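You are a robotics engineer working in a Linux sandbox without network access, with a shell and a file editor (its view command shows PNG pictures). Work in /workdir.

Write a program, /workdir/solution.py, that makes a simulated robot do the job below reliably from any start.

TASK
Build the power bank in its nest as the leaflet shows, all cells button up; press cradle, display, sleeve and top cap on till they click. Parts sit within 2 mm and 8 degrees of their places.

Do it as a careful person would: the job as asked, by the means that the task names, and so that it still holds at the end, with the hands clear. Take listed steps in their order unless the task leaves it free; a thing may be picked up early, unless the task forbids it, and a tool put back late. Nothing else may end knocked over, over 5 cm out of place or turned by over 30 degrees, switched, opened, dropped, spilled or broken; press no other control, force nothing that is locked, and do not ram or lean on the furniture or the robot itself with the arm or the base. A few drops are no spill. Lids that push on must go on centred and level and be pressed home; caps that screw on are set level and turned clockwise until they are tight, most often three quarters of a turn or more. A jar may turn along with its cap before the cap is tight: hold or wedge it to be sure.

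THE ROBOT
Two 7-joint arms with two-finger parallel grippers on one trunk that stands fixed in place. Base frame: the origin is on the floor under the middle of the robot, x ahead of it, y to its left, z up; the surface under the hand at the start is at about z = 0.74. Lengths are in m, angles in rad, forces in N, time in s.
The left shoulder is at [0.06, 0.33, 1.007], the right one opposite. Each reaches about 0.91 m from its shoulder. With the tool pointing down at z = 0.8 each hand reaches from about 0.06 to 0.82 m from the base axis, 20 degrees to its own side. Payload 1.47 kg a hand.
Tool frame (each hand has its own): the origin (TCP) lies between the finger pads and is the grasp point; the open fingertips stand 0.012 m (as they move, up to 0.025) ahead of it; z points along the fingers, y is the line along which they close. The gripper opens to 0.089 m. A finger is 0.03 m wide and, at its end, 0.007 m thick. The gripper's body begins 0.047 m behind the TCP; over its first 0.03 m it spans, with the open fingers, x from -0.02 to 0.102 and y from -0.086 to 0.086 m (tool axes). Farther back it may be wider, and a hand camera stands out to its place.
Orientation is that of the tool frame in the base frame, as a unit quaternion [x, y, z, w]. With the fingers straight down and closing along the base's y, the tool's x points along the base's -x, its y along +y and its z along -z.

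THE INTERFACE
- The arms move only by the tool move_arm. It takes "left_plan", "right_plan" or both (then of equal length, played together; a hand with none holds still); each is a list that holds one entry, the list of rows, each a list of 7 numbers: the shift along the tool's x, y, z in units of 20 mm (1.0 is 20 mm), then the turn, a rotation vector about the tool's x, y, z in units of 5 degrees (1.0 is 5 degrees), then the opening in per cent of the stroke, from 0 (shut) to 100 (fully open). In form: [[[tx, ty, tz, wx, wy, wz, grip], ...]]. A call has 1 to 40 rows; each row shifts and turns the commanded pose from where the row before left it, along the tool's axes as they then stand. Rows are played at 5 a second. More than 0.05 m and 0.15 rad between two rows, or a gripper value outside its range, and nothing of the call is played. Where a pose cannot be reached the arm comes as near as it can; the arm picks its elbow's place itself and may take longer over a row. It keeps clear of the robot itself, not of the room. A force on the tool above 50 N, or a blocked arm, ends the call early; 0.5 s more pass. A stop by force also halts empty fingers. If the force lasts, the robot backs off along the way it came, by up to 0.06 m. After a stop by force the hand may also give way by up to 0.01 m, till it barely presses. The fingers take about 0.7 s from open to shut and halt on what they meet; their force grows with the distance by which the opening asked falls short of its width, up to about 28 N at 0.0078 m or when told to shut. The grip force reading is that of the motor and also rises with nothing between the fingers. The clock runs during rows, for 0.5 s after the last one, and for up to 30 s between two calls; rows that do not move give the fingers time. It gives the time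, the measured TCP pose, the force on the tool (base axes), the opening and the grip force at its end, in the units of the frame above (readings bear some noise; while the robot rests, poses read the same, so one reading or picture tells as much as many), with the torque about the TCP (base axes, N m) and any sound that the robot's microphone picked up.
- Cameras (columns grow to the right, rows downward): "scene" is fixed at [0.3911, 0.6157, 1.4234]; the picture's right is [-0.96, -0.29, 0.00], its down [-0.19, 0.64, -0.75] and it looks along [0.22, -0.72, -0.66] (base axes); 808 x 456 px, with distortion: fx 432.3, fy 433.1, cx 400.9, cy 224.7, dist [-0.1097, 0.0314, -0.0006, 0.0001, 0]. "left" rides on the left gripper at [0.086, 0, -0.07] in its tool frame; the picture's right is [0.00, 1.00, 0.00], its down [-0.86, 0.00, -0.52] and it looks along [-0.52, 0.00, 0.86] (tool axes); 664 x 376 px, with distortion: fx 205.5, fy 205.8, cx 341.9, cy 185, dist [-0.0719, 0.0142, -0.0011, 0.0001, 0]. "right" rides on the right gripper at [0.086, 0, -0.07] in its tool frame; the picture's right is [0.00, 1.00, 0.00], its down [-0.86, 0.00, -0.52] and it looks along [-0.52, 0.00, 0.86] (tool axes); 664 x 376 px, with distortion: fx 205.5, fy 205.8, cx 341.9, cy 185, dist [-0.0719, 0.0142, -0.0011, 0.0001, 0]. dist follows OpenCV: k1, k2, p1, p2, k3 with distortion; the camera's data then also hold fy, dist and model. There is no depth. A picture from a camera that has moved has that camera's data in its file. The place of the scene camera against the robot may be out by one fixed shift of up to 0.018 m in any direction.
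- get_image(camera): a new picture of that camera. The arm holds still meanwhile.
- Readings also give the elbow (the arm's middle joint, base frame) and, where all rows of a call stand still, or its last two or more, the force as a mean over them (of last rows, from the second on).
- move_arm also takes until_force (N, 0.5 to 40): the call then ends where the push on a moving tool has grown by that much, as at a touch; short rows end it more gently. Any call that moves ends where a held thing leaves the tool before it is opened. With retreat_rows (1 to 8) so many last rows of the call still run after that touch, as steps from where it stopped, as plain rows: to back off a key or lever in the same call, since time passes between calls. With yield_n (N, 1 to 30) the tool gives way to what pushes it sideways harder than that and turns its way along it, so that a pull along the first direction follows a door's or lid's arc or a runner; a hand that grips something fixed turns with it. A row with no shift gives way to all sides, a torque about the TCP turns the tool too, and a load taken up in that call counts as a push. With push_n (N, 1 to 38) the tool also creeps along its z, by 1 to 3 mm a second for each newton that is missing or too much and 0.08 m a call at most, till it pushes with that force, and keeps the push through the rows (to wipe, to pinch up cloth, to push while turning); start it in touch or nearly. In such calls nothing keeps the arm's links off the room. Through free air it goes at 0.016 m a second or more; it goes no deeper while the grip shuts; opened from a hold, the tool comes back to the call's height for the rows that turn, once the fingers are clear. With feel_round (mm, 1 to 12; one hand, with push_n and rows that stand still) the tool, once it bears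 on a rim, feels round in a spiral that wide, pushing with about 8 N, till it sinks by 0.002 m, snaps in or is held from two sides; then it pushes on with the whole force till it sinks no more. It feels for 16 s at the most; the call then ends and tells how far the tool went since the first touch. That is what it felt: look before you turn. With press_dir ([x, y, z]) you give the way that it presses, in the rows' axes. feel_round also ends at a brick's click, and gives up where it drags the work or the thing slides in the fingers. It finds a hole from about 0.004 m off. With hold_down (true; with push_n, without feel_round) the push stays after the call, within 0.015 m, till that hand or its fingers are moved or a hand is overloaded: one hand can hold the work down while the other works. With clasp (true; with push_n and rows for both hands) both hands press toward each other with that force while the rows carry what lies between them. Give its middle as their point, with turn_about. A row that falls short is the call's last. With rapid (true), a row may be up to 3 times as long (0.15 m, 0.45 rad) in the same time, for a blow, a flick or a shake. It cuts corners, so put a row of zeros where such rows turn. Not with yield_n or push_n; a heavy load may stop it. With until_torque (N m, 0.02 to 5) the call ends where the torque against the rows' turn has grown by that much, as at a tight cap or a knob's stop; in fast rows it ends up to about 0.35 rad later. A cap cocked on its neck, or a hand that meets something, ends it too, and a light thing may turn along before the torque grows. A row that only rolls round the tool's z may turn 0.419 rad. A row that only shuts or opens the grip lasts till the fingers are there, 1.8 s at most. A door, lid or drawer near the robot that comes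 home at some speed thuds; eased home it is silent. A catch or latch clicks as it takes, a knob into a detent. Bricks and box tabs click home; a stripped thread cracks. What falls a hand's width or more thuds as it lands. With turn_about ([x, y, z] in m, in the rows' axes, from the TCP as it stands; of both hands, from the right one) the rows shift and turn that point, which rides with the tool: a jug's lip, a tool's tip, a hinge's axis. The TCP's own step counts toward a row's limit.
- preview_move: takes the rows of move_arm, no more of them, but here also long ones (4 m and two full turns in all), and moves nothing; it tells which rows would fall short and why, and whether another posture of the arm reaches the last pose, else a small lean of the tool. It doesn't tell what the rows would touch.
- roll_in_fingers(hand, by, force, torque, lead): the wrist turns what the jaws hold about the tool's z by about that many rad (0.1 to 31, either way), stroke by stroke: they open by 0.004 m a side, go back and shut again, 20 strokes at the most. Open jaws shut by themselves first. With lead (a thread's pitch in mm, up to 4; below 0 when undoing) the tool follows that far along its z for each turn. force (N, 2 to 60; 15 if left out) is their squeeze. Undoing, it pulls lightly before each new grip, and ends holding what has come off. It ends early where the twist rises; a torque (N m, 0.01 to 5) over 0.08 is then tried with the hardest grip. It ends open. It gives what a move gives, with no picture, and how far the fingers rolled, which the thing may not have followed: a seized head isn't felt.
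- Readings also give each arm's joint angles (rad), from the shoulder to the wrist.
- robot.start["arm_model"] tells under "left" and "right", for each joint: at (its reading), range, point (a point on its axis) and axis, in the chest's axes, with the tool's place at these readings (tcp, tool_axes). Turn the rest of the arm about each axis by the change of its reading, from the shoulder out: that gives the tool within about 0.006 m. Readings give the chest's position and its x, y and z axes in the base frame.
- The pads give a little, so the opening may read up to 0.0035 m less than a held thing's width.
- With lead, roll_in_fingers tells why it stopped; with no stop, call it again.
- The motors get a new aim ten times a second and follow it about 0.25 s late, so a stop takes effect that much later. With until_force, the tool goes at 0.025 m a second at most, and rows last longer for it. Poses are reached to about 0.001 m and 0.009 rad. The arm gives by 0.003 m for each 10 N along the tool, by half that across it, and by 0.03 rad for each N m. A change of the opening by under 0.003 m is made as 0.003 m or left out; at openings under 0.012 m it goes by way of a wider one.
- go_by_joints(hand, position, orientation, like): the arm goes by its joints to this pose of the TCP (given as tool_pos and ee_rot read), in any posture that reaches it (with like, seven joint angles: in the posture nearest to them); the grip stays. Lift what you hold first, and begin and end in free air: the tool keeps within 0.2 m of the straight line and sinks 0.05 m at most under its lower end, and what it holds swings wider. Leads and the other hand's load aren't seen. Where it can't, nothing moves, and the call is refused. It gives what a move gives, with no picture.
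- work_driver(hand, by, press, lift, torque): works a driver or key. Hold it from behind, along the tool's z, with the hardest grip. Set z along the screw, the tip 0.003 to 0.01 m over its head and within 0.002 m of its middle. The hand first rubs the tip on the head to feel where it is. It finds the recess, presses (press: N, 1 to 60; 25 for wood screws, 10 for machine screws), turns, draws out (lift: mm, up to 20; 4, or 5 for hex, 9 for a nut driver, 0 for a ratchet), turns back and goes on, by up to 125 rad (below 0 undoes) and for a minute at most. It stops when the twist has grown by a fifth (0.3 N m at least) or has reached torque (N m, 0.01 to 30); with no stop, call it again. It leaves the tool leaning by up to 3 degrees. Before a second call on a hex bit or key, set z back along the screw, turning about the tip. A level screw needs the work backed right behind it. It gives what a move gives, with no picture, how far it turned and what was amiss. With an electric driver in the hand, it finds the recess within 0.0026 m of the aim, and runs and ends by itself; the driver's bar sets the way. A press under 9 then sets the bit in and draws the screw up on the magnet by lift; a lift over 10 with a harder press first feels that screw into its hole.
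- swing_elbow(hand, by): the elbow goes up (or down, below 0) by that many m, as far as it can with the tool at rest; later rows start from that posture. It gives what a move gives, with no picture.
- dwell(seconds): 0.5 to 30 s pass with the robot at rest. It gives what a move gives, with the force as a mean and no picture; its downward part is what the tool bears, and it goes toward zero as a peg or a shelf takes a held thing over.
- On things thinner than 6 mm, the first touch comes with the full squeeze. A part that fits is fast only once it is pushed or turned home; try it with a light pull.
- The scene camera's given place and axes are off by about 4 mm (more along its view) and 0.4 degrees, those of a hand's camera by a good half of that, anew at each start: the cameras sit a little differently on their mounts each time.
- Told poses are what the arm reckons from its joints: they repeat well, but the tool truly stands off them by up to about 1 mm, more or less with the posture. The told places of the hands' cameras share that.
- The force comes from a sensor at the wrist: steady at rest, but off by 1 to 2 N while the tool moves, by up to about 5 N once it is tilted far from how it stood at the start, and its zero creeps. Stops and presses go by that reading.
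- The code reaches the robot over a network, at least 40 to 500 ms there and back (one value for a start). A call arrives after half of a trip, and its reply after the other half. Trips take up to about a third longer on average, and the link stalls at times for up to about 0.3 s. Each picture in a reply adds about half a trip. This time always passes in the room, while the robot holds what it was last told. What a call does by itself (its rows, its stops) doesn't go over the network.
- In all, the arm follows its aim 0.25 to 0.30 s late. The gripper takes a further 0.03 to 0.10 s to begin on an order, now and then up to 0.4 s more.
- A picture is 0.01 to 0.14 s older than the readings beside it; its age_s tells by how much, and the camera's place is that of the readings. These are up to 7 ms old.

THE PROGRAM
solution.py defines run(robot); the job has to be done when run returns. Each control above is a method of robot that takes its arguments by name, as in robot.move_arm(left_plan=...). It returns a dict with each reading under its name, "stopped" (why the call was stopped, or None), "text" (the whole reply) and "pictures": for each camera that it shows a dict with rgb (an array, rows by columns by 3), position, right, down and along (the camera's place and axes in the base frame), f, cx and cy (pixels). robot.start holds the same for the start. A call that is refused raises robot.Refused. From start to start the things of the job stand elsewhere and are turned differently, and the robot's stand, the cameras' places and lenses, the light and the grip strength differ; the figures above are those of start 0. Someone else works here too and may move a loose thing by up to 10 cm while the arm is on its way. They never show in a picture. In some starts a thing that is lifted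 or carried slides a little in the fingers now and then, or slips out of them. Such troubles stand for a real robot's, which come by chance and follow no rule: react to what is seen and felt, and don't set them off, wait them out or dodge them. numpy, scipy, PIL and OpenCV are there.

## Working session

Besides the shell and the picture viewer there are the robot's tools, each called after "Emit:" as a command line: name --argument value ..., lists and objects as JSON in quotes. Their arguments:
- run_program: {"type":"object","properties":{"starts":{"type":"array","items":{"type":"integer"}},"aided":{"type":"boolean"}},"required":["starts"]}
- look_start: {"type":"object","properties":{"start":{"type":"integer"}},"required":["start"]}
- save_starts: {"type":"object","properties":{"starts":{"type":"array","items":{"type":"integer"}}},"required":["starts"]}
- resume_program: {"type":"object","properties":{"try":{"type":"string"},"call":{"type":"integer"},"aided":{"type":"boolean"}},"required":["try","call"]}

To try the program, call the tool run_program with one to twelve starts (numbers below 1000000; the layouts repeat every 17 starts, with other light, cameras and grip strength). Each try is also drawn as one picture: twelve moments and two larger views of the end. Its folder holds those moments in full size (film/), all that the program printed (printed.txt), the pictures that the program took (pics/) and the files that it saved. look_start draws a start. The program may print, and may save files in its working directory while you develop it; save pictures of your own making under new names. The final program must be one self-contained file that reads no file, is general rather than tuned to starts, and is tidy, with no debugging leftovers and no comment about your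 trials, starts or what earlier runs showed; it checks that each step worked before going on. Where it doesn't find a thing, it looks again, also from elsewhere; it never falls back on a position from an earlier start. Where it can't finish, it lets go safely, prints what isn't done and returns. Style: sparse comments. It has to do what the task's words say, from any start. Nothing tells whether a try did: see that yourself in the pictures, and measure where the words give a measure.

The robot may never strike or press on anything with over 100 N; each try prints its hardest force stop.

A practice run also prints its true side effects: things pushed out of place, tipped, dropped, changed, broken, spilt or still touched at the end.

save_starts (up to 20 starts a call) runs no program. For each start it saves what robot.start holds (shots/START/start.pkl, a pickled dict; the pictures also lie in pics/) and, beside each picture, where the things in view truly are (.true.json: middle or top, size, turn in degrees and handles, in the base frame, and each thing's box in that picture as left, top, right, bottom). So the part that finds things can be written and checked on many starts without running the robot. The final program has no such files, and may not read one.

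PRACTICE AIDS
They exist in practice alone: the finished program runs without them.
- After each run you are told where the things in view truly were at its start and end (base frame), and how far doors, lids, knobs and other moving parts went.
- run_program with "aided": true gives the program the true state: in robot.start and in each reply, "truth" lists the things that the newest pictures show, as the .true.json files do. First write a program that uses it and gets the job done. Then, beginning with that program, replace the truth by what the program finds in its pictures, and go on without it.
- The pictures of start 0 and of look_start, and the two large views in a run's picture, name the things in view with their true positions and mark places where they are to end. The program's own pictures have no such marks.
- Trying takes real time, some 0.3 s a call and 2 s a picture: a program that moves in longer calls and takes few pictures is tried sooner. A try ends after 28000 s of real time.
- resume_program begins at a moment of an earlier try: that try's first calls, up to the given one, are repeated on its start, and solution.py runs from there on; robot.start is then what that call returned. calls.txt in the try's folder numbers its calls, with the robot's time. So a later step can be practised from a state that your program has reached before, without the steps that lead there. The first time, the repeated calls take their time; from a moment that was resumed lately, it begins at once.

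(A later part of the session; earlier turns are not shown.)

```bash
cd /workdir && cat src/h_build.py
```

```text
# ---------------------------------------------------------------- the job

# In mm: the place in the frame of the support, the heights above it at which the part meets a rim, the height under
# which it is surely in, and the height from which it may be let slide home.
Step = collections.namedtuple('Step', 'kind support place rims seated drop')
STEPS = [Step(PLATE, BASE, (0, 0, 9.8), (3,), 3.2, 2),
         Step(CRADLE, BASE, (0, 0, 9.8), (4,), 2.4, 0),
         *[Step(CELL, CRADLE, (x, y, 2.8), (65, 25), 19, 15) for x, y in SITES],
         Step(SPACER, CRADLE, (0, 0, 59), (9,), 2, 0),
         *[Step(BAR, SPACER, (0, y, 8.8), (11, 2), 1, 0) for y in (PITCH / 2, -PITCH / 2)],
         Step(BOARD, SPACER, (0, 0, 16.7), (3,), 1.4, 0),
         Step(DISPLAY, BOARD, (6, 0, 1.7), (2.5,), 2.2, 0),
         Step(BUTTON, BOARD, (28.9, 0, 1.7), (2.5,), 1.1, 0),
         Step(SLEEVE, SPACER, (0, 0, -59), (79, 28), 4, 0),
         Step(CAP, SLEEVE, (0, 0, 78), (4,), 2.6, 0)]
CLICKING = (CRADLE, DISPLAY, SLEEVE, CAP)
# Places (x, y to the hand's own side) and pitches from which each hand looks over the table, in two rounds.
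OUTLOOKS = (((0.42, 0.3, -10), (0.66, 0.3, -15), (0.66, 0.1, -15), (0.42, 0.1, -10)),
            ((0.34, 0.22, 0), (0.52, 0.38, -10), (0.68, 0.2, -25), (0.54, 0.18, -10), (0.54, 0.02, -10)))


class Builder:
    def __init__(self, robot):
        self.arms = [Arm(robot, 'left'), Arm(robot, 'right')]
        self.bench, self.nest, self.stack, self.parked = None, None, [], set()

    # ---- moving about

    def clear_of_all(self, arm, tool):
        points = gripper_corners(tool, 0.0)
        if arm.load:
            points = np.r_[points, apply(tool @ arm.held, arm.load.kind.shape.corners)]
        ceiling = self.bench.ceiling(arm.load) if self.stack else 0.83
        return raised(tool, max(0, ceiling - points[:, 2].min()))

    def travel(self, arm, tool, jaws=None):
        """Goes over everything to this pose, or to as far above it as is safe."""
        self.park(self.arms[arm is self.arms[0]])
        self.parked.discard(arm)
        self.fly(arm, tool, jaws)

    def park(self, arm):
        if arm not in self.parked:
            self.fly(arm, downward((0.33, 0.33 * arm.side, 1.0), 100 * arm.side), None)
            self.parked.add(arm)

    def fly(self, arm, tool, jaws):
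        start, end = self.clear_of_all(arm, arm.aim), self.clear_of_all(arm, tool)
        if norm(rotvec(inv(start) @ end)) < 0.3 and norm(end[:3, 3] - start[:3, 3]) < 0.12 and abs(arm.joints[2]) < 0.15:
            return arm.go(start, start, end, jaws=jaws)
        joints, first, sag = arm.chain.solve(end, 0.015), arm.chain.solve(start, 0.015), 0
        if joints is None:
            raise Trouble('a pose is out of reach')
        if first is not None:
            way = [arm.chain.forward(first + share * (joints - first))[0] for share in np.linspace(0, 1, 9)]
            sag = max(0, max(self.clear_of_all(arm, T)[2, 3] - T[2, 3] for T in way) - 0.005)
        if start[2, 3] + sag > arm.aim[2, 3] + 0.003:
            arm.go(raised(start, sag))
        arm.by_joints(raised(end, sag), joints)
        arm.go(end, jaws=jaws)

    def hover(self, arm, tool, point, distance, jaws=None):
        """Goes to a pose turned like the tool from which the camera looks steeply down on the point."""
        for slant, height in ((0.35, 1), (0.7, 1), (1.0, 1), (1.0, 0.8), (0.0, 1), (0.0, 0.8)):
            ray = unit(slant * (tool @ CAMERA)[:3, 2] + (1 - slant) * tool[:3, 2])
            view = pose(point - height * distance * ray - (tool @ CAMERA)[:3, 3]) @ tool
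            view[:3, 3] += ray / min(ray[2], -0.6) * (self.clear_of_all(arm, view)[2, 3] - view[2, 3])
            view = self.clear_of_all(arm, view)
            leaflet = apply(self.bench.leaflet.T, dots(LEAFLET))
            if arm.chain.solve(view) is not None and clearance(view, STROKE, leaflet) > 0.015 and self.bench.has_room_for(view):
                return self.travel(arm, view, jaws)
        self.travel(arm, tool, jaws)

    # ---- looking

    def survey(self, outlooks):
        pictures = {}
        for arm in sorted(self.arms, key=lambda arm: arm in self.parked):
            for x, y, pitch in outlooks:
                self.travel(arm, downward((x, y * arm.side, 0.92), 180, pitch), None if arm.jaws == STROKE else STROKE)
                pictures[arm.look()] = arm
        return pictures

    def calibrate(self, arm, pictures, nest_views=()):
        """Finds how the camera sits on its mount, from the open fingers and from opposite views of the nest."""
        fingers = []
        for picture in pictures:
            whole, picture.hand = picture.hand, apply(picture.tool, Shape(linkage_faces(picture.opening)).quads)
            match = fit(Shape(finger_faces(picture.opening)), picture.tool, [picture], (4, 4, 4, 0.3, 0.3, 0.3))
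            fingers.append(offsets(CAMERA @ inv(picture.frame) @ match.T))
            picture.hand = whole
        fingers = twist(np.median(fingers, 0) * UNITS)
        seen = [CAMERA @ inv(picture.frame) @ self.observe(self.nest, [picture], (3, 3, 3, 1, 1, 1)).T
                for picture in nest_views]

        def misfit(x):
            error = twist(x * UNITS)
            nests = [picture.tool @ error @ T for picture, T in zip(nest_views, seen)]
            return np.concatenate([x / (3, 3, 3, 0.2, 0.2, 0.2),
                                   offsets(error @ fingers) / (0.12, 0.04, 0.15, 0.12, 0.3, 0.1),
                                   *(offsets(inv(a) @ b) / (0.15, 0.15, 1, 0.4, 0.4, 1)
                                     for a, b in zip(nests, nests[1:]))])

        arm.mount = twist(least_squares(misfit, np.zeros(6)).x * UNITS) @ CAMERA
        log('calibrate', arm.hand, offsets(arm.mount @ inv(CAMERA)), quiet=True)
        for picture in (*pictures, *nest_views):
            picture.frame = picture.tool @ arm.mount

    def get_ready(self):
        """Calibrates the cameras and finds the nest and all the parts."""
        pictures = self.survey(OUTLOOKS[0])
        own = {arm: [picture for picture in pictures if pictures[picture] is arm] for arm in self.arms}
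        for arm in self.arms:
            self.calibrate(arm, own[arm])
        pictures = list(pictures)
        self.bench = Bench(pictures)
        self.find_all(pictures)
        if NEST in self.bench.missing():
            raise Trouble('the nest is not to be seen')
        self.nest, = self.bench.all(NEST)
        self.nest.T = self.nest.T @ spin('z', 180 * (self.nest.T[1, 0] > 0))
        for i, arm in enumerate(sorted(self.arms, key=lambda arm: arm in self.parked)):
            views = []
            for yaw in (90, 270):
                self.travel(arm, arm.chain.within_reach(downward(self.nest.T[:3, 3] + 0.11 * UP, yaw) @ shift(-0.05)))
                views.append(arm.look())
            self.calibrate(arm, own[arm], views)
            seen = levelled(self.observe(self.nest, views, (3, 3, 3, 0, 0, 1)).T)
            log('nest', arm.hand, seen[:3, 3] / MM, round(yaw_of(seen), 2))
            self.nest.T = self.nest.T if i else seen
            arm.rebase(self.nest.T[:3, 3] - seen[:3, 3])
        self.bench.table = self.nest.T[2, 3] - MAT
        for thing in self.bench.things:
            thing.T = self.bench.settled(thing.kind, thing.T)
        self.bench.stands = [apply(thing.T, dots(kind)) for kind in ON_STANDS for thing in self.bench.all(kind)]
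        self.stack = [Thing(BASE, self.nest.T)]
        self.bench.things += self.stack

    def find_all(self, pictures, hunches=()):
        self.bench.search_all(pictures, hunches)
        if self.bench.missing():
            log('missing', [kind.name for kind in self.bench.missing()])
            self.bench.search_all([*pictures, *self.survey(OUTLOOKS[1])], hunches)

    def review(self, step):
        """Empties the hands and finds the loose things anew."""
        self.put_aside()
        pictures = list(self.survey(OUTLOOKS[0]))
        hunches = [thing for thing in self.bench.things if thing not in (self.nest, *self.stack)]
        if any(thing.lost and norm((thing.middle - self.nest.middle)[:2]) < 0.06 for thing in hunches):
            hunches += [Thing(step.kind, raised(self.seat(step), rim * MM)) for rim in (0, step.rims[-1])]
        self.bench.things = [self.nest, *self.stack]
        self.find_all(pictures, hunches)

    def observe(self, thing, pictures, leeway, starts=(), pivot=None):
        near = [other for other in self.bench.things if other is not thing and norm(other.middle - thing.middle) < 0.16]
        starts = starts or [thing.T]
        matches = [fit(thing.kind.shape, T, pictures, leeway, cover=quads_of(near), pivot=pivot) for T in starts]
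        for match, T in zip(matches, starts):
            match.T = match.T @ spin('z', 0 if thing.kind.period else -yaw_of(inv(T) @ match.T))
            match.score -= 0.02 * (T is not starts[0])
        return best_of(matches)

    def sight(self, thing, grasp):
        """Looks closely at a loose thing; tells whether it lies as the grasp was planned for."""
        arm, kind, before = grasp.arm, thing.kind, thing.T
        self.hover(arm, thing.T @ grasp.hold, thing.top, 0.12, grasp.opening)
        pictures, flat = [arm.look()], self.bench.lies_flat(kind, thing.T)
        if not flat or tilt_of(arm.aim) < 150:
            self.travel(arm, thing.T @ grasp.hold)
            pictures.append(arm.look())
        starts = [thing.T] + [kind.turned(thing.T, turn) for turn in LOOK_ALIKES.get(kind, ())]
        match = self.observe(thing, pictures, (4, 4, 0.2, 0, 0, 5) if flat else (4, 4, 2, 6, 6, 6), starts)
        if match.score < 0.8 * kind.good:
            starts = [shift(x, y) @ T for x, y in circle(0, 0, 0.007, 5) for T in starts]
            match = best_of([match, self.observe(thing, pictures, (4, 4, 1, 4, 4, 10), starts)])
        log('sight', kind.name, round(float(match.score), 2), offsets(inv(before) @ match.T), apply(match.T, kind.shape.middle) / MM, tilt_of(match.T).round(1), len(pictures))
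        doubted = sum(norm(decoy.middle - thing.middle) < 0.008 for decoy in self.bench.decoys)
        if match.score < (0.7 - 0.15 * doubted) * kind.good:
            self.bench.decoys.append(thing)
            raise Trouble(f'the {kind.name} is not where it was seen')
        thing.T = self.bench.settled(kind, match.T) if flat else levelled(match.T)
        change = offsets(inv(before @ grasp.hold) @ thing.T @ grasp.hold)
        return norm(change[:3]) < 6 and norm(change[3:]) < 10

    def check_load(self, arm, picture):
        """Corrects the pose of what the hand holds, which may have slid in the fingers."""
        thing, pads = arm.load, picture.tool @ shift(z=tip_ahead(arm.opening) - 4 * MM)
        thing.T = picture.tool @ arm.held
        firm, slid = (self.observe(thing, [picture], leeway, pivot=pads)
                      for leeway in ((0.5, 0.25, 0.15, 1, 0.6, 0.3), (5, 0.4, 5, 2, 10, 1)))
        thing.T = slid.T if slid.score > firm.score + 0.03 else firm.T
        log('in hand', thing.kind.name, round(float(firm.score), 2), offsets(inv(pads) @ firm.T @ inv(picture.tool @ arm.held) @ pads), *(('SLID', round(float(slid.score), 2), offsets(inv(pads) @ slid.T @ inv(picture.tool @ arm.held) @ pads)) if thing.T is slid.T else ()))
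        arm.held = inv(picture.tool) @ thing.T

    def seat(self, step):
        support, = (thing for thing in self.stack if thing.kind is step.support)
        return support.T @ pose(np.multiply(step.place, MM))

    def track(self, step, pictures):
        """Corrects where the step's support stands, with all that is on it."""
        upper = self.stack[[thing.kind for thing in self.stack].index(step.support):]
        T = upper[0].T
        whole = Shape([(corners, thing.kind.name + shade) for thing in upper for corners, (_, shade)
                       in zip(apply(inv(T) @ thing.T, thing.kind.shape.quads) / MM, thing.kind.shape.faces)])
        others = [thing for thing in self.bench.things if thing not in upper and norm(thing.middle - T[:3, 3]) < 0.25]
        match = fit(whole, T, pictures, (2, 2, 0.2, 0, 0, 1), cover=quads_of(others), rounds=6)
        log('track', step.support.name, round(float(match.score), 2), offsets(inv(T) @ match.T)[[0, 1, 2, 5]], offsets(inv(self.nest.T) @ match.T)[[0, 1, 5]])
        if match.score < 0.15:
            raise Trouble(f'the {step.support.name} is not to be seen in the nest')
        correction = shift(*match.T[:2, 3], T[2, 3]) @ spin('z', yaw_of(match.T)) @ inv(T)
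        for thing in upper:
            thing.T = correction @ thing.T

    def inspect(self, arm, step, thing):
        """Looks at a part that was let go, if need be from above too; tells whether it is in its place."""
        pictures, top = [], shift(z=thing.kind.size[2])
        for heights in ((0,), (0, 4, 10, 16, 22)):
            thing.T = self.seat(step)
            if pictures:
                self.hover(arm, arm.aim, thing.top, 0.13)
            pictures.append(arm.look())
            self.track(step, pictures)
            seat = self.seat(step)
            match = self.observe(thing, pictures, (1, 1, 1.5, 3, 3, 3), [raised(seat, h * MM) for h in heights])
            thing.T, error = match.T, offsets(inv(seat @ top) @ match.T @ top)
            log('inspect', thing.kind.name, round(float(match.score), 2), error)
            if match.score > 0.5 * thing.kind.good and max(norm(error[:2]), abs(error[2]), norm(error[3:]) / 3) < 1.8:
                return True
        return False

    # ---- handling

    def pick(self, thing, grasp):
        arm, tool = grasp.arm, thing.T @ grasp.hold
        away = backed_off(tool, grasp.opening, thing.kind, thing.T)
        above = self.clear_of_all(arm, away)
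        arm.go(above, above, away)
        arm.move(tool, stride=0.004, until_force=5)
        miss = offsets(inv(tool) @ arm.T) * (1, 0, 1, 0, 1, 0)
        reached = norm(miss[:3]) < 2
        if reached:
            arm.move(jaws=0)
        log('gripped', round(arm.opening / MM, 1), miss[[0, 2]], offsets(inv(tool) @ arm.T)[:3], arm.force)
        if not reached or abs(arm.opening - grasp.width) > 1.3 * MM + 0.01 * grasp.width:
            arm.go(away, jaws=grasp.opening)
            raise Trouble(f'the {thing.kind.name} was missed')
        miss = offsets(inv(tool) @ arm.T) * (1, 0, 1, 0, 1, 0)
        arm.load, arm.held, arm.width = thing, inv(grasp.hold @ twist(miss * UNITS)), arm.opening

    def release(self, arm, gap):
        thing, arm.load = arm.load, None
        thing.T = arm.T @ arm.held
        away = backed_off(arm.aim, arm.opening + gap, thing.kind, thing.T)
        arm.go(away, self.clear_of_all(arm, away), jaws=arm.opening + gap, stride=0.02)

    def set_down(self, arm, goal):
        thing = arm.load
        self.travel(arm, goal @ inv(arm.held))
        self.check_load(arm, arm.look())
        tool = goal @ inv(arm.held)
        arm.go(self.clear_of_all(arm, tool), raised(tool, 0.015))
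        arm.move(raised(tool, -0.004), stride=1.2 * MM, until_force=2)
        log('set down', offsets(inv(tool) @ arm.T)[:3], arm.force)
        self.release(arm, 0.011)
        thing.T = goal

    def put_aside(self):
        for arm in [arm for arm in self.arms if arm.load]:
            planner, hold = Planner(self.bench, [arm], arm.load, arm.T @ arm.held), inv(arm.held)
            places = planner.free_places(levelled(pose(R=planner.T[:3, :3]), 60))
            self.set_down(arm, min(places, key=lambda T: min(planner.strain(arm, T, hold), 100)
                                   + min(planner.crowding(raised(T, 4 * MM), hold, arm.width + 0.006, MM), 50)))

    def lower(self, arm, step, home):
        """Lowers the part to its place, feeling for the way at a rim; tells whether it went in."""
        def height(T):
            return (T[2, 3] - home[2, 3]) / MM

        points, end = Planner(self.bench, self.arms, arm.load).points, -4
        if step.kind is CELL:
            end = next((h for h in range(2, step.drop)
                        if clearance(raised(home, h * MM), arm.opening + 0.004, points) > 1.5 * MM), step.drop)
        for _ in step.rims:
            heights = [height(arm.aim)]
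            while heights[-1] > end:
                near = any(-4 < heights[-1] - rim < 5 for rim in (*step.rims, 0))
                heights.append(max(end, heights[-1] - (1.3 if near else 4.5)))
            arm.move(*(raised(home, h * MM) for h in heights), until_force=3)
            log('lower', (arm.T[:3, 3] - home[:3, 3]) / MM, arm.force)
            before = height(arm.T)
            if before < step.seated:
                return True
            arm.feel()
            log('FEEL', (arm.T[:3, 3] - home[:3, 3]) / MM, arm.force, arm.stopped[28:70])
            if height(arm.T) < step.seated + 0.6 or height(arm.T) > before - 1.5:
                break
            home = raised(arm.aim, -height(arm.aim) * MM)
        return height(arm.T) < step.seated + 0.6

    def insert(self, arm, step, turn):
        def home():
            return self.seat(step) @ turn @ inv(arm.held)

        clicks, start = arm.clicks, (step.rims[0] + 4) * MM
        for x, y in [(0, 0)] + circle(0, 0, 0.8 * MM, 3):
            top = np.r_[self.seat(step)[:2, 3], max(thing.top[2] for thing in self.stack)]
            self.hover(arm, home(), top, 0.14)
            picture = arm.look()
            self.check_load(arm, picture)
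            self.track(step, [picture])
            above = self.clear_of_all(arm, raised(home(), start))
            arm.go(above, above, raised(home(), start))
            self.check_load(arm, arm.look())
            if self.lower(arm, step, shift(x, y) @ home()):
                if step.kind in CLICKING and arm.clicks == clicks:
                    arm.push(36, home()[2, 3] - 3 * MM)
                return arm.clicks > clicks
            arm.go(raised(arm.aim, home()[2, 3] + start - arm.aim[2, 3]), stride=0.005)
        raise Trouble(f'the {step.kind.name} does not go in')

    def press(self, arm, step, thing):
        """Presses a part home with the fingertips; tells whether it got there."""
        kind, clicks = step.kind, arm.clicks
        opening = 0.039 if kind is SLEEVE else 0.0
        top = np.r_[thing.top[:2], self.seat(step)[2, 3] + (0.0104 if kind is SPACER else kind.size[2])]
        tool = downward(top + tip_ahead(opening) * UP, yaw_of(self.nest.T) + 90 + 90 * arm.side)
        self.travel(arm, tool, opening)
        arm.move(raised(tool, -0.004), stride=2 * MM, until_force=3)
        log('TOUCH', (arm.T[:3, 3] - tool[:3, 3]) / MM, arm.force)
        gap = (arm.T[2, 3] - tool[2, 3]) / MM
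        if kind in CLICKING and gap < step.seated + 1 and arm.clicks == clicks:
            arm.push(41, tool[2, 3] - 3 * MM)
        elif kind not in CLICKING and 1 < gap < step.seated + 3:
            arm.push(20, tool[2, 3])
        return arm.clicks > clicks if kind in CLICKING else abs(arm.T[2, 3] - tool[2, 3]) < 1.5 * MM

    # ---- the steps

    def plan(self, step):
        """A part for this step and a grasp that brings it to its place or, failing that, to a better place."""
        goals = [self.seat(step) @ spin('z', yaw) for yaw in range(0, 360, step.kind.period or 45)]
        loose = [thing for thing in self.bench.all(step.kind) if thing not in self.stack]
        for thing in sorted(loose, key=lambda thing: norm(thing.middle - self.nest.middle) + (tilt_of(thing.T) > 20)):
            planner = Planner(self.bench, self.arms, thing)
            grasp = planner.best(goals, step.drop * MM) if tilt_of(thing.T) < 50 else None
            if not grasp or grasp.cost > 10:
                detour = planner.stand_up()
                then = detour and Planner(self.bench, self.arms, thing, detour.goal).best(goals, step.drop * MM)
                if then and (not grasp or then.cost < grasp.cost - 6):
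                    return thing, detour, False
            if grasp:
                return thing, grasp, True
            if detour := planner.lay_down():
                return thing, detour, False
        raise Trouble(f'the {step.kind.name} ' + ('cannot be taken hold of' if loose else 'is not to be seen'))

    def advance(self, step):
        """One go at a step; tells whether the part is in its place by now."""
        thing, grasp, direct = self.plan(step)
        arm, turn = grasp.arm, inv(self.seat(step)) @ grasp.goal
        log('grasp', arm.hand, 'direct' if direct else 'STAGE', round(grasp.cost, 1), grasp.hold[:3, 3] / MM, round(180 - tilt_of(thing.T @ grasp.hold)), round(grasp.width / MM))
        if not self.sight(thing, grasp):
            return False
        self.pick(thing, grasp)
        if not direct:
            self.set_down(arm, grasp.goal)
            return False
        done = self.insert(arm, step, turn)
        self.release(arm, 0.004)
        if step.kind not in CLICKING:
            done = self.inspect(arm, step, thing)
        seat = self.seat(step)
        if not done and step.kind in (*CLICKING, CELL, SPACER) and norm(thing.middle[:2] - seat[:2, 3]) < 3 * MM:
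            done = self.press(arm, step, thing)
        if not done:
            raise Trouble(f'the {step.kind.name} is not home')
        error = offsets(inv(seat) @ thing.T) * (1, 1, 0, 0, 0, 1) * (step.kind in (PLATE, SPACER, BAR, BOARD))
        thing.T = seat @ twist(error * UNITS)
        self.stack.append(thing)
        return True

    def build(self):
        """Works through the steps, looking over the table again after each mishap."""
        mishaps, goes, in_doubt = 0, 0, False
        while len(self.stack) <= len(STEPS) and mishaps < 6 and goes < 16:
            goes += 1
            try:
                if not self.stack:
                    self.get_ready()
                step = STEPS[len(self.stack) - 1]
                if in_doubt:
                    self.review(step)
                in_doubt = False
                log.save(self)
                if self.advance(step):
                    mishaps = goes = 0
            except Trouble as trouble:
                print(f'{trouble}; looking again')
                log('TROUBLE', trouble)
                mishaps, in_doubt = mishaps + 1, True


def run(robot):
    builder = Builder(robot)
    for action in (builder.build, builder.put_aside, *(functools.partial(builder.park, arm) for arm in builder.arms)):
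        try:
            action()
        except Exception as error:
            log.trace()
            print(f'stopped: {error!r}')
    left = [step.kind.name for step in STEPS[max(len(builder.stack) - 1, 0):]]
    print('not done: ' + ', '.join(left) if left else 'the power bank is built')
```

```bash
cd /workdir && cat dev/mk.sh dev/hdr.py dev/st.py dev/cases.py dev/lg.sh dev/sub.py; ls; ls -d runs/* 2>/dev/null | tail -30
```

```text
#!/bin/bash
# mk.sh [state file]
cd /workdir; cat src/*.py dev/hdr.py > solution.py
S=${1:-}; [ -n "$S" ] && S=/workdir/$S
echo "STATE = '$S'" >> solution.py
[ -n "$2" ] && cat $2 >> solution.py
python3 -c "import solution" && rm -rf __pycache__


import sys, os, pickle, time, traceback
np.set_printoptions(precision=2, suppress=True, linewidth=250)
cv2.setNumThreads(1)
DEV = {}
class Rec:
    def __init__(s, robot):
        s._r = robot; s.start = robot.start; s.Refused = robot.Refused; s.n = 0; s.t = 0
        s.f = open('log.pkl', 'wb'); s._log('start', {}, robot.start)
    def _log(s, name, kw, r):
        d = {k: v for k, v in r.items() if k != 'pictures'}; s.t = r.get('t', s.t)
        d['pictures'] = {c: {k: v for k, v in p.items() if k != 'rgb'} for c, p in r.get('pictures', {}).items()}
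        pickle.dump((s.n, name, kw, d), s.f); s.f.flush()
        for l in r.get('text', '').split('\n'):
            if 'heard' in l and name != 'start': log('   >>>', l)
    def __getattr__(s, name):
        def f(**kw):
            try: r = getattr(s._r, name)(**kw)
            except s.Refused as e: log('   >>> REFUSED', name, e); raise
            s.n += 1; s._log(name, kw, r); return r
        return f
def log(*a, quiet=False):
    with open('quiet.txt' if quiet else 'dev.txt', 'a') as f: print('%4d %5.0f' % (DEV['r'].n, DEV['r'].t), *a, file=f)
def _save(b):
    ts = b.bench.things; d = lambda t: dict(vars(t), kind=t.kind.name)
    pickle.dump(dict(call=DEV['r'].n, bench={k: v.T if k == 'leaflet' else [d(t) for t in v] if k in ('things', 'decoys') else v for k, v in vars(b.bench).items()}, stack=[ts.index(t) for t in b.stack],
        arms=[dict(bias=a.bias, mount=a.mount, aim=a.aim, jaws=a.jaws, chain=vars(a.chain)) for a in b.arms], parked=[a in b.parked for a in b.arms]), open('state%d.pkl' % DEV['r'].n, 'wb'))
    log('== STEP', len(b.stack) - 1, STEPS[len(b.stack) - 1].kind.name, 'cpu', round(time.process_time()))
log.save = _save
log.trace = lambda: log(traceback.format_exc())
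def restore(b, f):
    s = pickle.load(open(f, 'rb')); K = {k.name: k for k in (*KINDS, BASE)}
    def thing(d):
        t = Thing(K[d['kind']], d['T']); vars(t).update(dict(d, kind=t.kind)); return t
    b.bench = Bench.__new__(Bench); vars(b.bench).update(s['bench']); b.bench.leaflet = Thing(LEAFLET, b.bench.leaflet)
    b.bench.things, b.bench.decoys = [thing(d) for d in b.bench.things], [thing(d) for d in b.bench.decoys]
    b.stack = [b.bench.things[i] for i in s['stack']]; b.nest, = b.bench.all(NEST)
    for a, d, p in zip(b.arms, s['arms'], s['parked']):
        a.rebase(d['bias']); a.mount, a.aim, a.jaws = d['mount'], d['aim'], d['jaws']; vars(a.chain).update(d['chain'])
        if p: b.parked.add(a)
    DEV['r'].n = s['call']
_observe, _init, _run = Builder.observe, Builder.__init__, run
def observe(self, thing, pictures, *a, **k):
    m = _observe(self, thing, pictures, *a, **k); fr = sys._getframe(1)
    while fr.f_code.co_name.startswith('<'): fr = fr.f_back
    with open('obs.pkl', 'ab') as f: pickle.dump(dict(call=DEV['r'].n, kind=thing.kind.name, T0=thing.T, T=m.T, score=m.score, who=fr.f_code.co_name, mounts={a.hand: a.mount for a in self.arms}, others=[(t.kind.name, t.T) for t in self.bench.things if t is not thing]), f)
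    return m
def init(self, robot):
    _init(self, robot)
    if STATE: restore(self, STATE)
Builder.observe, Builder.__init__ = observe, init
def run(robot):
    if 'arm_model' not in robot.start: robot.start['arm_model'] = pickle.load(open('/workdir/shots/0/start.pkl', 'rb'))['arm_model']
    DEV['r'] = Rec.__new__(Rec); DEV['r'].__init__(robot)
    _run(DEV['r'])
    log('END cpu', round(time.process_time()))
import sys; sys.path.insert(0,'/workdir/dev')
from slips import *
class A:
    def __init__(s,h): s.hand=h; s.side=1 if h=='left' else -1; s.chain=Chain(pickle.load(open('/workdir/shots/0/start.pkl','rb')),h); s.load=None
arms=[A('left'),A('right')]
def state(n,s,i):
    d=pickle.load(open(rundir(n,s)+'/state%d.pkl'%i,'rb')); b=Bench.__new__(Bench); vars(b).update(d['bench']); b.leaflet=Thing(LEAFLET,b.leaflet)
    def thing(x):
        t=Thing(KN[x['kind']],x['T']); vars(t).update(dict(x,kind=t.kind)); return t
    b.things,b.decoys=[thing(x) for x in b.things],[thing(x) for x in b.decoys]
    B=Builder.__new__(Builder); B.arms,B.bench,B.stack,B.parked=arms,b,[b.things[k] for k in d['stack']],set(); B.nest,=b.all(NEST)
    for a,x in zip(arms,d['arms']): vars(a).update({k:v for k,v in x.items() if k!='chain'})
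    return B
def desc(t): return '%s %s yaw %.0f tilt %.0f'%(t.kind.name,(t.middle/MM).round(1),yaw_of(t.T),tilt_of(t.T))
@functools.cache
def allshots(n,s):
    d=rundir(n,s); L=read(d); fs=sorted(glob.glob(d+'/pics/*.png'),key=lambda f:int(os.path.basename(f).split('_')[0]))
    k=sum(1 for x in L if x[1]=='get_image'); fs=fs[len(fs)-k:]; out=[]; last=L[0][3]
    for c,name,kw,r in L:
        if name!='get_image': last=r
        else:
            h=kw['camera']; p=dict(r['pictures'][h],file=fs[len(out)]); out.append((c,h,p,toolof(last,h),dict(last,truth=r.get('truth',[]))))
    return out
@functools.cache
def mounts(n,s):
    M={}
    for l in open(rundir(n,s)+'/quiet.txt'):
        if 'calibrate' in l: M[l.split()[3]]=twist(np.array(l[l.index('[')+1:l.index(']')].split(),float)*UNITS)@CAMERA
    return M
def load(n,s,x):
    x[2]['rgb']=cv2.imread(x[2]['file'])[:,:,::-1]; p=rawpic(x,mounts(n,s)[x[1]]); del x[2]['rgb']; p.call,p.truth,p.file=x[0],x[4]['truth'],x[2]['file']; return p
def picat(n,s,c): return load(n,s,next(x for x in allshots(n,s) if x[0]==c))
def surveys(n,s):
    """lists of the calls of the first-round surveys"""
    c=[x[0] for x in allshots(n,s) if any(norm((x[3][0,3]-a,abs(x[3][1,3])-b))<.012 for a,b,_ in OUTLOOKS[0]) and x[3][2,3]>.91]
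    return [c[i:i+8] for i in range(0,len(c)-7,8)]
def truthof(ps):
    out=[]
    for p in ps:
        out+=[t for t in p.truth if not any(u['name']==t['name'] and norm(np.subtract(u['centre'],t['centre']))<.008 for u in out)]
    return out
import sys; sys.path.insert(0,'/workdir/dev')
from st import *
def initial():
    out=[('old',s) for s in range(17)]
    for d in sorted(glob.glob('/workdir/runs/*/quiet.txt')):
        n,s=map(int,re.findall(r'(\d+)_start(\d+)',d)[0])
        if s not in [x[1] for x in out if x[0]!='old'] and surveys(n,s) and surveys(n,s)[0][0]<12: out.append((n,s))
    return out
def first(n,s):
    if n=='old': return survey(s)
    ps=[picat(n,s,c) for c in surveys(n,s)[0]]; return ps,truthof(ps)
#!/bin/bash
# lg.sh run start
cat /workdir/runs/$(printf %03d $((10#$1)))_start$2/dev.txt | sed -E 's/^ *([0-9]+) +[0-9]+ /\1 /; s/the force on the tool changed by as much as was asked//; s/; the commanded pose[^[]*//; s/stopped in row//; s/\[ +/[/g; s/ +\]/]/g' | tr -s ' ' | cut -c1-${W:-150}
def sub(f,a,b,n=1):
    f='/workdir/'+f if '/' in f else __import__('glob').glob('/workdir/src/'+f+'_*.py')[0]
    s=open(f).read(); assert a in s,(f,a); open(f,'w').write(s.replace(a,b,n))
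def between(f,a,b,new):
    f='/workdir/'+f if '/' in f else __import__('glob').glob('/workdir/src/'+f+'_*.py')[0]
    s=open(f).read(); i=s.index(a); j=s.index(b,i) if b else len(s); open(f,'w').write(s[:i]+new+s[j:])
dev
pics
runs
shots
solution.py
src
start0
runs/007_start13
runs/007_start14
runs/007_start15
runs/007_start16
runs/007_start9
runs/008_start2
runs/009_start2
runs/010_start2
runs/011_start0
runs/011_start1
runs/011_start5
runs/011_start6
runs/012_start5
runs/013_start5
runs/014_start3
runs/015_start0
runs/015_start1
runs/015_start10
runs/015_start11
runs/015_start2
runs/015_start3
runs/015_start4
runs/015_start5
runs/015_start6
runs/015_start7
runs/015_start8
runs/015_start9
runs/016_start11
runs/016_start4
runs/016_start6
```

```bash
cd /workdir && W=130 dev/lg.sh 15 9 | head -230
```

```text
34 nest right [569.95 -34.73 746.53] -90.01
42 nest left [570.16 -34.76 746.08] -90.13
42 == STEP 0 contact plate cpu 29
42 grasp left direct 3.9 [-0. -0. 15.1] 0 79
45 sight contact plate 0.77 [-0.15 0.25 0.01 -0. -0. -0.16] [495.02 95.13 755.84] 0.0 1
48 gripped 79.0 [-0.02 -0.11] [-0.32 0.14 -0.11] [-0.1 -0.6 0.2]
50 TROUBLE the contact plate slipped out of the fingers
76 == STEP 0 contact plate cpu 44
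76 grasp left direct 4.3 [20. 0. 23.43] 0 38
81 sight contact plate 0.68 [-0.19 -0. -0.11 -0. -0. -0.16] [511.94 48.97 755.72] 0.0 1
84 gripped 0.0 [0.05 0.51] [1.12 1.63 -3.09] [-1.1 -1.8 5.5]
85 TROUBLE the contact plate was missed
112 == STEP 0 contact plate cpu 60
112 grasp left direct 1.7 [4. 0. 23.43] 0 38
117 sight contact plate 0.59 [-0.52 -0.12 -0.18 -0. 0. 0.25] [503.3 37.5 755.66] 0.0 1
120 gripped 0.0 [-0.01 0.01] [-0.32 -0.54 0.51] [-0.4 -0.4 -0.1]
121 TROUBLE the contact plate was missed
148 == STEP 0 contact plate cpu 74
148 grasp left direct 2.1 [-0. 0. 24.53] 0 38
153 sight contact plate 0.67 [0.16 0.09 0.07 -0. 0. -0.62] [500.37 32.18 747.9] 0.0 1
156 gripped 38.4 [0.42 0.01] [-0.61 -0.17 -0.29] [-0.2 -0.4 -0.1]
160 in hand contact plate 0.47 [-1.67 0.02 -0.11 -0.27 0.92 -0.03] SLID 0.62 [-1.1 -0.03 -2.3 -0.18 3.5 -0.11]
160 track base 0.79 [0.49 -0.06 0.28 -0.] [0.49 -0.06 -0.]
162 in hand contact plate 0.68 [-0. 0.05 -0.02 0.42 -0.2 0.04]
163 lower [0.3 0.77 2.82] [-0.1 -0.2 -0.3]
165 track base 0.8 [0.01 0.28 -0. -0.] [0.5 0.22 -0.]
165 inspect contact plate 0.76 [-0.57 0.08 0.29 0.55 -0.77 -0.28]
165 == STEP 1 cradle cpu 75
165 grasp left direct 1.0 [-0. 0. 39.72] 0 42
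168 sight cradle 0.73 [0.34 0.26 0.07 -0. -0. -0.05] [549.42 117.58 760.15] 0.0 1
171 gripped 42.5 [-0.13 0.5] [-0.13 -0.18 0.2] [-0.2 -0.4 -0.2]
173 in hand cradle 0.69 [-0.25 -0.04 0.14 0.12 0.19 -0.15]
173 track base 0.74 [-0.11 -0.26 0.03 -0.1] [0.39 -0.04 -0.11]
175 in hand cradle 0.71 [0.05 0.01 0.09 -0.05 -0.03 0.03]
176 lower [0.08 -0.32 1.36] [-0.1 -0.3 0.]
177 push [570.2 -35.7 4.26] 0.2 [0. 0.2 4.9] 0 
178 push [570.1 -35.7 4.16] 0.3 [-0.1 -0.6 9.2] 0 
179 push [570.3 -35.7 3.96] 0.1 [-0.2 0.2 14.3] 0 
180 push [570.4 -35.7 3.96] 0.2 [-1.3 0.6 18.2] 0 
181 push [570.5 -35.7 3.56] 0.3 [-1.7 1.5 23.5] 0 
182 push [570.5 -35.8 3.46] 0.3 [-0.9 0.9 27.6] 0 
183 >>> heard: snap
183 push [570.3 -35.2 2.26] 0.1 [-1.6 0.9 30.9] 1 
185 == STEP 2 cell cpu 76
185 grasp right direct 0.9 [-0. -0. 77.2] 0 18
190 sight cell 0.81 [0.21 -0.32 -0.02 -0. -0. 0.] [654.05 -33.7 778.72] 0.0 1
193 gripped 18.3 [0.01 0.58] [-0.07 -0.17 0.88] [0. 0.1 -0.1]
197 in hand cell 0.63 [-0.05 -0.01 0.01 -0.22 0.14 -0.]
197 track cradle 0.65 [0.16 0.28 0.03 0.19] [0.55 0.24 0.08]
199 in hand cell 0.64 [-0.03 -0.02 0.01 0.14 0.05 -0.]
200 lower [-0.32 0.01 1.59] [0. -0.1 -0.6]
202 track cradle 0.57 [-3.35 1.84 0.09 -0.87] [-2.81 2.07 -0.79]
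202 inspect cell 0.3 [-0.79 -0.16 -0.08 -0.25 0.27 0.]
202 == STEP 3 cell cpu 77
202 grasp right direct 1.5 [-1.62 -1.62 77.18] 10 18
204 sight cell 0.85 [-0.18 0.21 -0.01 0. -0. 0.] [699.56 -26.22 778.72] 0.0 1
207 gripped 18.0 [-0.65 0.36] [-0.62 -0.23 0.16] [-0.1 0. 0.3]
211 in hand cell 0.6 [-0.25 -0.02 -0.02 0.07 0.1 0.01]
211 track cradle 0.67 [3.29 -1.92 0.03 0.82] [0.46 0.11 0.03]
213 in hand cell 0.59 [-0.13 0.01 -0.01 -0.24 -0.16 -0.04]
214 lower [0.4 0.31 23.27] [-0.3 0.2 -0.6]
215 FEEL [-1.1 -0.39 -0.33] [0.7 0.3 5.7] 
217 track cradle 0.55 [-0.32 1.73 0.08 -0.37] [0.14 1.84 -0.34]
217 inspect cell 0.62 [0.27 -2.89 0.87 4.04 1.31 -0.05]
219 track cradle 0.71 [0.27 -2.26 0.07 0.91] [0.39 -0.43 0.57]
219 inspect cell 0.65 [0.1 -0.24 0.59 0.62 0.22 -0.]
219 == STEP 4 cell cpu 79
219 grasp right direct 0.5 [0. -0. 77.2] 0 18
222 sight cell 0.82 [0.48 0.01 -0.01 0. 0. 0.] [602.09 -175.68 778.72] 0.0 1
225 gripped 18.0 [0.64 0.48] [0.64 0.08 0.38] [-0.1 0.1 0.2]
229 in hand cell 0.64 [-0.11 -0. -0.01 -0.25 0.05 0.]
229 track cradle 0.71 [0.25 0. 0.02 0.03] [0.65 -0.42 0.61]
231 in hand cell 0.66 [-0.04 0.03 0. -0.34 -0.02 0.]
232 lower [-0.04 -0.13 15.1] [0.4 0.1 -0.2]
234 track cradle 0.69 [0.1 0.08 0.01 0.14] [0.75 -0.34 0.75]
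234 inspect cell 0.78 [-0.28 0.44 0.03 -0.38 -0.33 -0.]
234 == STEP 5 cell cpu 80
234 grasp left direct 2.1 [0. 2.29 77.18] 10 18
239 sight cell 0.61 [0.11 -0.3 -0.01 0. -0. 0.] [717.04 73.22 778.73] 0.0 1
242 gripped 18.0 [-0.42 0.04] [-0.32 0.5 0.02] [0.1 -0.3 0.1]
246 in hand cell 0.72 [0.11 -0.03 0.03 0.88 -0.24 -0.16]
246 track cradle 0.71 [-0.49 0.08 0.02 -0.44] [0.25 -0.27 0.31]
248 in hand cell 0.71 [0.04 0.03 -0. -0.15 -0. 0.03]
249 lower [-0.08 0.02 12.53] [0. -0.7 -0.4]
251 track cradle 0.72 [-0.16 -0.31 -0.04 0.08] [0.09 -0.57 0.38]
251 inspect cell 0.77 [0.06 -0.18 -0.02 0.26 -0.1 0.]
251 == STEP 6 cell cpu 81
251 grasp right direct 0.5 [-0. 0. 77.2] 0 18
256 sight cell 0.81 [0.14 0.28 -0.01 -0. -0. 0.] [625.89 -245.53 778.73] 0.0 1
259 gripped 18.3 [-0.2 0.68] [-0.19 -0.06 0.48] [0. 0.2 0.5]
263 in hand cell 0.63 [0.09 -0.02 0.02 -0.23 0.04 0.]
263 track cradle 0.76 [0.54 0.2 0.01 0.38] [0.63 -0.37 0.76]
265 in hand cell 0.59 [-0.07 -0.02 0.01 0.04 -0.05 0.]
266 lower [-0.23 0.32 15.38] [0.2 0.2 -0.2]
268 track cradle 0.71 [-0.03 -0.22 0. -0.] [0.6 -0.59 0.76]
268 inspect cell 0.78 [-0.01 -0.12 0.34 0.1 -0.3 0.]
268 == STEP 7 cell cpu 82
268 grasp right direct 0.5 [-0. -0. 77.2] 0 18
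271 sight cell 0.82 [-0.18 0.5 -0.01 -0. -0. -0.] [565.88 -252.59 778.72] 0.0 1
274 gripped 18.3 [0.11 0.28] [-0.07 -0.25 0.18] [-0.1 0. 0.4]
278 in hand cell 0.64 [0.03 0.01 0.01 -0.32 0.03 0.]
278 track cradle 0.74 [0.09 0.08 -0. -0.3] [0.69 -0.52 0.46]
280 in hand cell 0.65 [-0.08 -0.01 0. -0.1 -0.04 0.]
281 lower [-0.29 0.92 14.79] [0.2 0. -0.4]
283 track cradle 0.66 [0.03 -0.16 0.02 0.17] [0.72 -0.68 0.63]
283 inspect cell 0.7 [0.16 -0.05 0.27 0.51 -0.32 0.]
283 == STEP 8 cell cpu 83
283 grasp right direct 0.4 [-0. 0. 77.2] 0 18
286 sight cell 0.82 [0.28 0.07 -0.01 -0. -0. 0.] [596.14 -290.7 778.72] 0.0 1
289 gripped 18.0 [0.08 0.18] [0.09 -0.19 0.08] [0. 0.1 0.5]
293 in hand cell 0.65 [-0.08 -0.02 -0. -0.12 0.13 -0.]
293 track cradle 0.75 [-0.47 0.14 -0.01 -0.07] [0.25 -0.54 0.56]
295 in hand cell 0.58 [-0.1 -0.02 0. -0.25 -0.05 0.]
296 lower [-0.08 -0.1 14.3] [0. 0.1 -0.3]
298 track cradle 0.75 [0.42 -0.2 -0.05 -0.01] [0.67 -0.74 0.55]
298 inspect cell 0.78 [-0.08 -0.22 0.04 0.31 -0.19 0.]
298 == STEP 9 cell cpu 83
298 grasp right direct 0.4 [-0. -0. 77.2] 0 18
301 sight cell 0.81 [0.12 0.06 -0.01 -0. -0. -0.] [705.91 -337.77 778.72] 0.0 1
304 gripped 18.3 [0.02 -0.42] [0.19 0.47 -0.92] [-0.5 0. 2.]
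308 in hand cell 0.65 [-0.13 -0. -0.01 -0.01 0.16 -0.]
308 track cradle 0.75 [-0.07 0.2 0. -0.13] [0.61 -0.54 0.43]
310 in hand cell 0.65 [-0.07 -0.01 0.01 0.09 -0.05 0.]
311 lower [-0.08 -0.02 13.5] [0.4 -0.1 -0.5]
313 track cradle 0.76 [-0.06 -0.03 0.01 -0.06] [0.55 -0.57 0.37]
313 inspect cell 0.68 [0.05 -0.05 0.09 0.06 -0.07 0.]
313 == STEP 10 spacer cpu 84
313 grasp left direct 1.1 [-0. 0. 26.02] 0 42
318 sight spacer 0.85 [-0.62 -0.12 -0.16 -0. 0. -0.06] [654.19 77.01 755.77] 0.0 1
320 gripped 52.7 [0.23 -6.3] [0.23 -0.68 -6.3] [-1.6 -0.8 2.2]
321 TROUBLE the spacer was missed
348 == STEP 10 spacer cpu 91
348 grasp left direct 1.0 [-0. 0. 26.02] 0 42
353 sight spacer 0.86 [-0.16 0.18 -0.08 -0. 0. -0.1] [678.63 129.96 755.85] 0.0 1
356 gripped 42.5 [-0.04 -0.1] [-0.16 0.1 0.1] [-0.5 -0.8 0.6]
360 in hand spacer 0.67 [-0.12 -0.02 0.04 -0.43 0.2 0.05]
360 track cradle 0.73 [-0.18 0.35 -0.04 -0.11] [0.37 -0.23 0.26]
362 in hand spacer 0.66 [-0.05 -0. 0.03 -0.09 -0.04 0.02]
363 lower [0.36 -0.21 0.13] [-0.6 -0.7 1.1]
365 track cradle 0.73 [0.01 0.24 -0.02 0.09] [0.38 0.01 0.34]
365 inspect spacer 0.56 [0.07 0.34 0.12 -0.23 -0.46 0.12]
365 == STEP 11 contact bar cpu 92
365 grasp left direct 1.7 [-0. 0. 28.64] 0 2
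368 sight contact bar 0.89 [0.54 0.05 0.01 0. 0. -0.06] [530.28 220.47 757.89] 0.0 1
371 gripped 1.9 [0.27 0.02] [0.17 -0.02 -0.08] [-0.4 -0.6 0.8]
375 in hand contact bar 0.61 [0.35 0.08 0. -0.16 -0. 0.06] SLID 0.68 [2.68 0.09 -3.26 -0.45 3.82 0.23]
375 track spacer 0.5 [-0.06 -0.24 -0.12 -0.1] [0.55 0.04 0.37]
377 in hand contact bar 0.55 [0.41 0.13 0.01 -0.09 -0.08 0.1] SLID 0.63 [3.73 0.17 -2.82 -0.4 5.4 0.26]
378 lower [0.33 -0.02 11.02] [-0.8 -0.7 1.1]
379 FEEL [0.93 -1.72 10.62] [-0.6 0.5 3.9] 
382 in hand contact bar 0.64 [-0.33 -0.19 0. -0.24 0.06 -0.17]
382 track spacer 0.54 [0.22 -0.02 0.05 0.08] [0.76 0.02 0.44]
384 in hand contact bar 0.4 [-0.15 0.08 -0.01 0.04 0.11 0.05] SLID 0.53 [5.32 0.18 -4.32 0.36 5.58 0.86]
385 lower [-0.1 0.03 15.81] [-0.8 -0.7 0.2]
386 FEEL [1.5 -1.87 14.21] [-0.5 0. 4.1] 
387 lower [-1.4 0. 14.11] [-0.8 -0.5 1.2]
388 FEEL [-2.7 -0.6 13.71] [-0.7 -1. 3.6] 
391 in hand contact bar 0.55 [-0.02 -0.23 0.01 -0.61 -0.09 -0.19] SLID 0.72 [-5.64 -0.25 3.38 -1.11 -6.1 -0.81]
391 track spacer 0.54 [-0.37 -0.59 -0.09 -0.11] [0.4 -0.58 0.34]
393 in hand contact bar 0.56 [0.68 -0.01 0.02 0.03 -0.36 0.04] SLID 0.6 [1.67 -0.04 -1.82 0.26 -1.2 0.06]
394 lower [-0.03 0.79 13.52] [-0.8 -0.6 0.3]
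395 FEEL [2.97 2.79 11.62] [-2.4 -2. 4.] 
396 lower [0.4 0.9 12.02] [-1.7 -1.4 1.4]
397 FEEL [-0.5 1.2 11.42] [-0.9 -0.6 3.5] 
400 in hand contact bar 0.53 [-0.36 0.03 -0. -0.07 0.13 -0.] SLID 0.61 [-3.7 0.08 2.24 0.08 -4.18 -0.06]
400 track spacer 0.54 [-0.13 1.06 -0.05 0.46] [0.26 0.47 0.8]
402 in hand contact bar 0.45 [-0.22 0.09 -0.01 -0.03 0.12 0.07] SLID 0.6 [-0.52 0.09 -0.86 0.12 1.03 0.3]
403 lower [0.21 -0.38 10.58] [-0.6 -0.4 0.7]
404 FEEL [-0.29 -2.28 9.38] [-0.7 0.6 3.4] 
405 TROUBLE the contact bar does not go in
409 in hand contact bar 0.69 [-0.1 -0.14 0.01 -0.09 -0.06 -0.15]
411 set down [-0.96 -0.83 -9.51] [-0.6 -0.6 0.5]
438 == STEP 11 contact bar cpu 100
438 grasp left direct 1.6 [-0. 0. 28.64] 0 2
443 sight contact bar 0.84 [0.13 0.21 0.01 0. 0. -0.21] [581.97 103.58 749.89] 0.0 1
446 gripped 1.9 [-0.21 0.12] [-0.04 -0.35 0.02] [-0.9 -0.7 0.3]
450 in hand contact bar 0.63 [0.17 -0.03 -0.01 0.06 0.05 -0.01] SLID 0.68 [2.37 0.01 -3.25 -0.08 3.74 0.01]
450 track spacer 0.5 [-0.05 -0.11 -0.1 -0.68] [0.21 0.36 0.12]
452 in hand contact bar 0.7 [-0.03 0.13 -0.02 0.03 0.13 0.11]
453 lower [0.65 0.07 11.25] [-0.7 -0.6 0.8]
454 FEEL [1.05 1.97 7.75] [-1.6 -1.9 4.4] 
455 lower [-0.4 1.1 8.15] [-1.1 -1. 1.2]
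456 FEEL [0.2 0.3 7.95] [-0.7 -0.2 3.2] 
459 in hand contact bar 0.68 [0.13 -0.11 0.01 0.05 -0.1 -0.11]
459 track spacer 0.52 [-0.19 0.01 -0.1 0.15] [0.02 0.37 0.27]
461 in hand contact bar 0.66 [0.08 0.04 0. -0.07 -0.04 0.04]
462 lower [0.43 -0.3 8.23] [-1. -0.4 0.8]
463 FEEL [-0.27 -0.9 7.13] [-0.9 -0.6 4.2] 
466 in hand contact bar 0.66 [0.14 -0.04 0.01 0.02 -0.11 -0.06]
466 track spacer 0.52 [-0.09 -0.32 -0.06 0.41] [-0.07 0.05 0.67]
468 in hand contact bar 0.7 [-0.36 0.06 -0.01 -0.02 0.14 0.05]
469 lower [0.47 0.52 7.64] [-1. -0.6 0.9]
470 FEEL [-3.33 -3.28 2.84] [-0.2 -0.3 4.] 
471 lower [0.1 0.6 2.64] [-0.8 -0.4 1.1]
472 FEEL [-0.2 -0.5 2.34] [-0.2 -0.1 3.] 
475 in hand contact bar 0.6 [0.62 -0.02 0.01 0.08 -0.17 -0.02] SLID 0.64 [2.74 -0. -2.13 0.17 2.97 0.03]
475 track spacer 0.53 [0.08 0.11 -0.13 -0.67] [0.01 0.16 -0.]
477 in hand contact bar 0.64 [0.49 -0.06 0.01 -0.13 -0.19 -0.11]
478 lower [-0.11 -0.66 10.86] [-1.2 -0.7 1.1]
479 FEEL [-3.81 -1.96 6.86] [-0.8 -0.3 3.8] 
480 lower [-0.2 0.7 6.66] [-0.8 -0.3 1.6]
481 FEEL [0. 0.6 6.36] [-1. -0.2 3.6] 
482 TROUBLE the contact bar does not go in
486 in hand contact bar 0.67 [0.01 0.09 -0. 0.05 0.01 0.08] SLID 0.74 [-3.29 0.02 0.13 0.18 0.37 0.22]
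488 set down [-0.36 -0.52 -5.74] [-1.2 -0.4 0.5]
515 == STEP 11 contact bar cpu 109
515 grasp left direct 1.6 [-0. 0. 28.64] 0 2
520 sight contact bar 0.86 [0.22 0.22 0. 0. 0. -0.16] [583.44 102.34 749.88] 0.0 1
523 gripped 1.9 [0.06 0.42] [0.01 -0.31 0.32] [-1. -0.6 0.2]
527 in hand contact bar 0.61 [0.25 -0. -0. -0.01 0.02 0.02] SLID 0.66 [2.46 0.02 -3.26 -0.26 3.5 0.07]
527 track spacer 0.51 [-0.15 0.2 -0.11 0.42] [-0.14 0.36 0.42]
529 in hand contact bar 0.7 [0.06 0.06 -0.01 0. 0.04 0.05]
530 lower [0.49 0.03 11.15] [-1. -0.4 0.6]
531 FEEL [-1.21 0.33 7.95] [-1.1 -1.7 3.7] 
532 lower [0.6 0.8 8.05] [-1.1 -0.7 0.9]
533 FEEL [-0.6 0.9 7.95] [-0.9 -0.2 4.5] 
536 in hand contact bar 0.66 [0.28 -0.15 0.02 0.09 -0.17 -0.15]
536 track spacer 0.51 [0.25 -0.04 -0.16 -0.23] [0.11 0.32 0.19]
538 in hand contact bar 0.64 [0.02 0.02 0. -0.07 -0.03 0.]
539 lower [0.15 0.45 8.41] [-1.2 0. 0.9]
540 FEEL [2.05 -0.55 7.61] [-1.5 0.3 4.6] 
543 in hand contact bar 0.66 [0.06 0.06 0.01 -0.03 -0.07 0.02]
543 track spacer 0.53 [-0.07 -0.35 -0.1 0.52] [0.04 -0.04 0.71]
545 in hand contact bar 0.73 [-0.36 0.03 -0.01 0.06 0.12 0.04]
546 lower [-0.06 0.46 8.13] [-1. -0.3 0.9]
547 FEEL [-1.46 -0.24 7.43] [0. -0.2 3.6] 
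550 in hand contact bar 0.68 [-0.01 -0.12 0. 0.03 -0.05 -0.12]
550 track spacer 0.51 [0. 0.58 -0.1 -0.45] [0.03 0.55 0.26]
552 in hand contact bar 0.63 [0. 0.02 0. -0.04 -0.03 0.04] SLID 0.7 [-1.51 0.01 0.14 0.08 -4.8 0.21]
553 lower [-0.28 -0.88 3.32] [-0.6 0.2 0.2]
```

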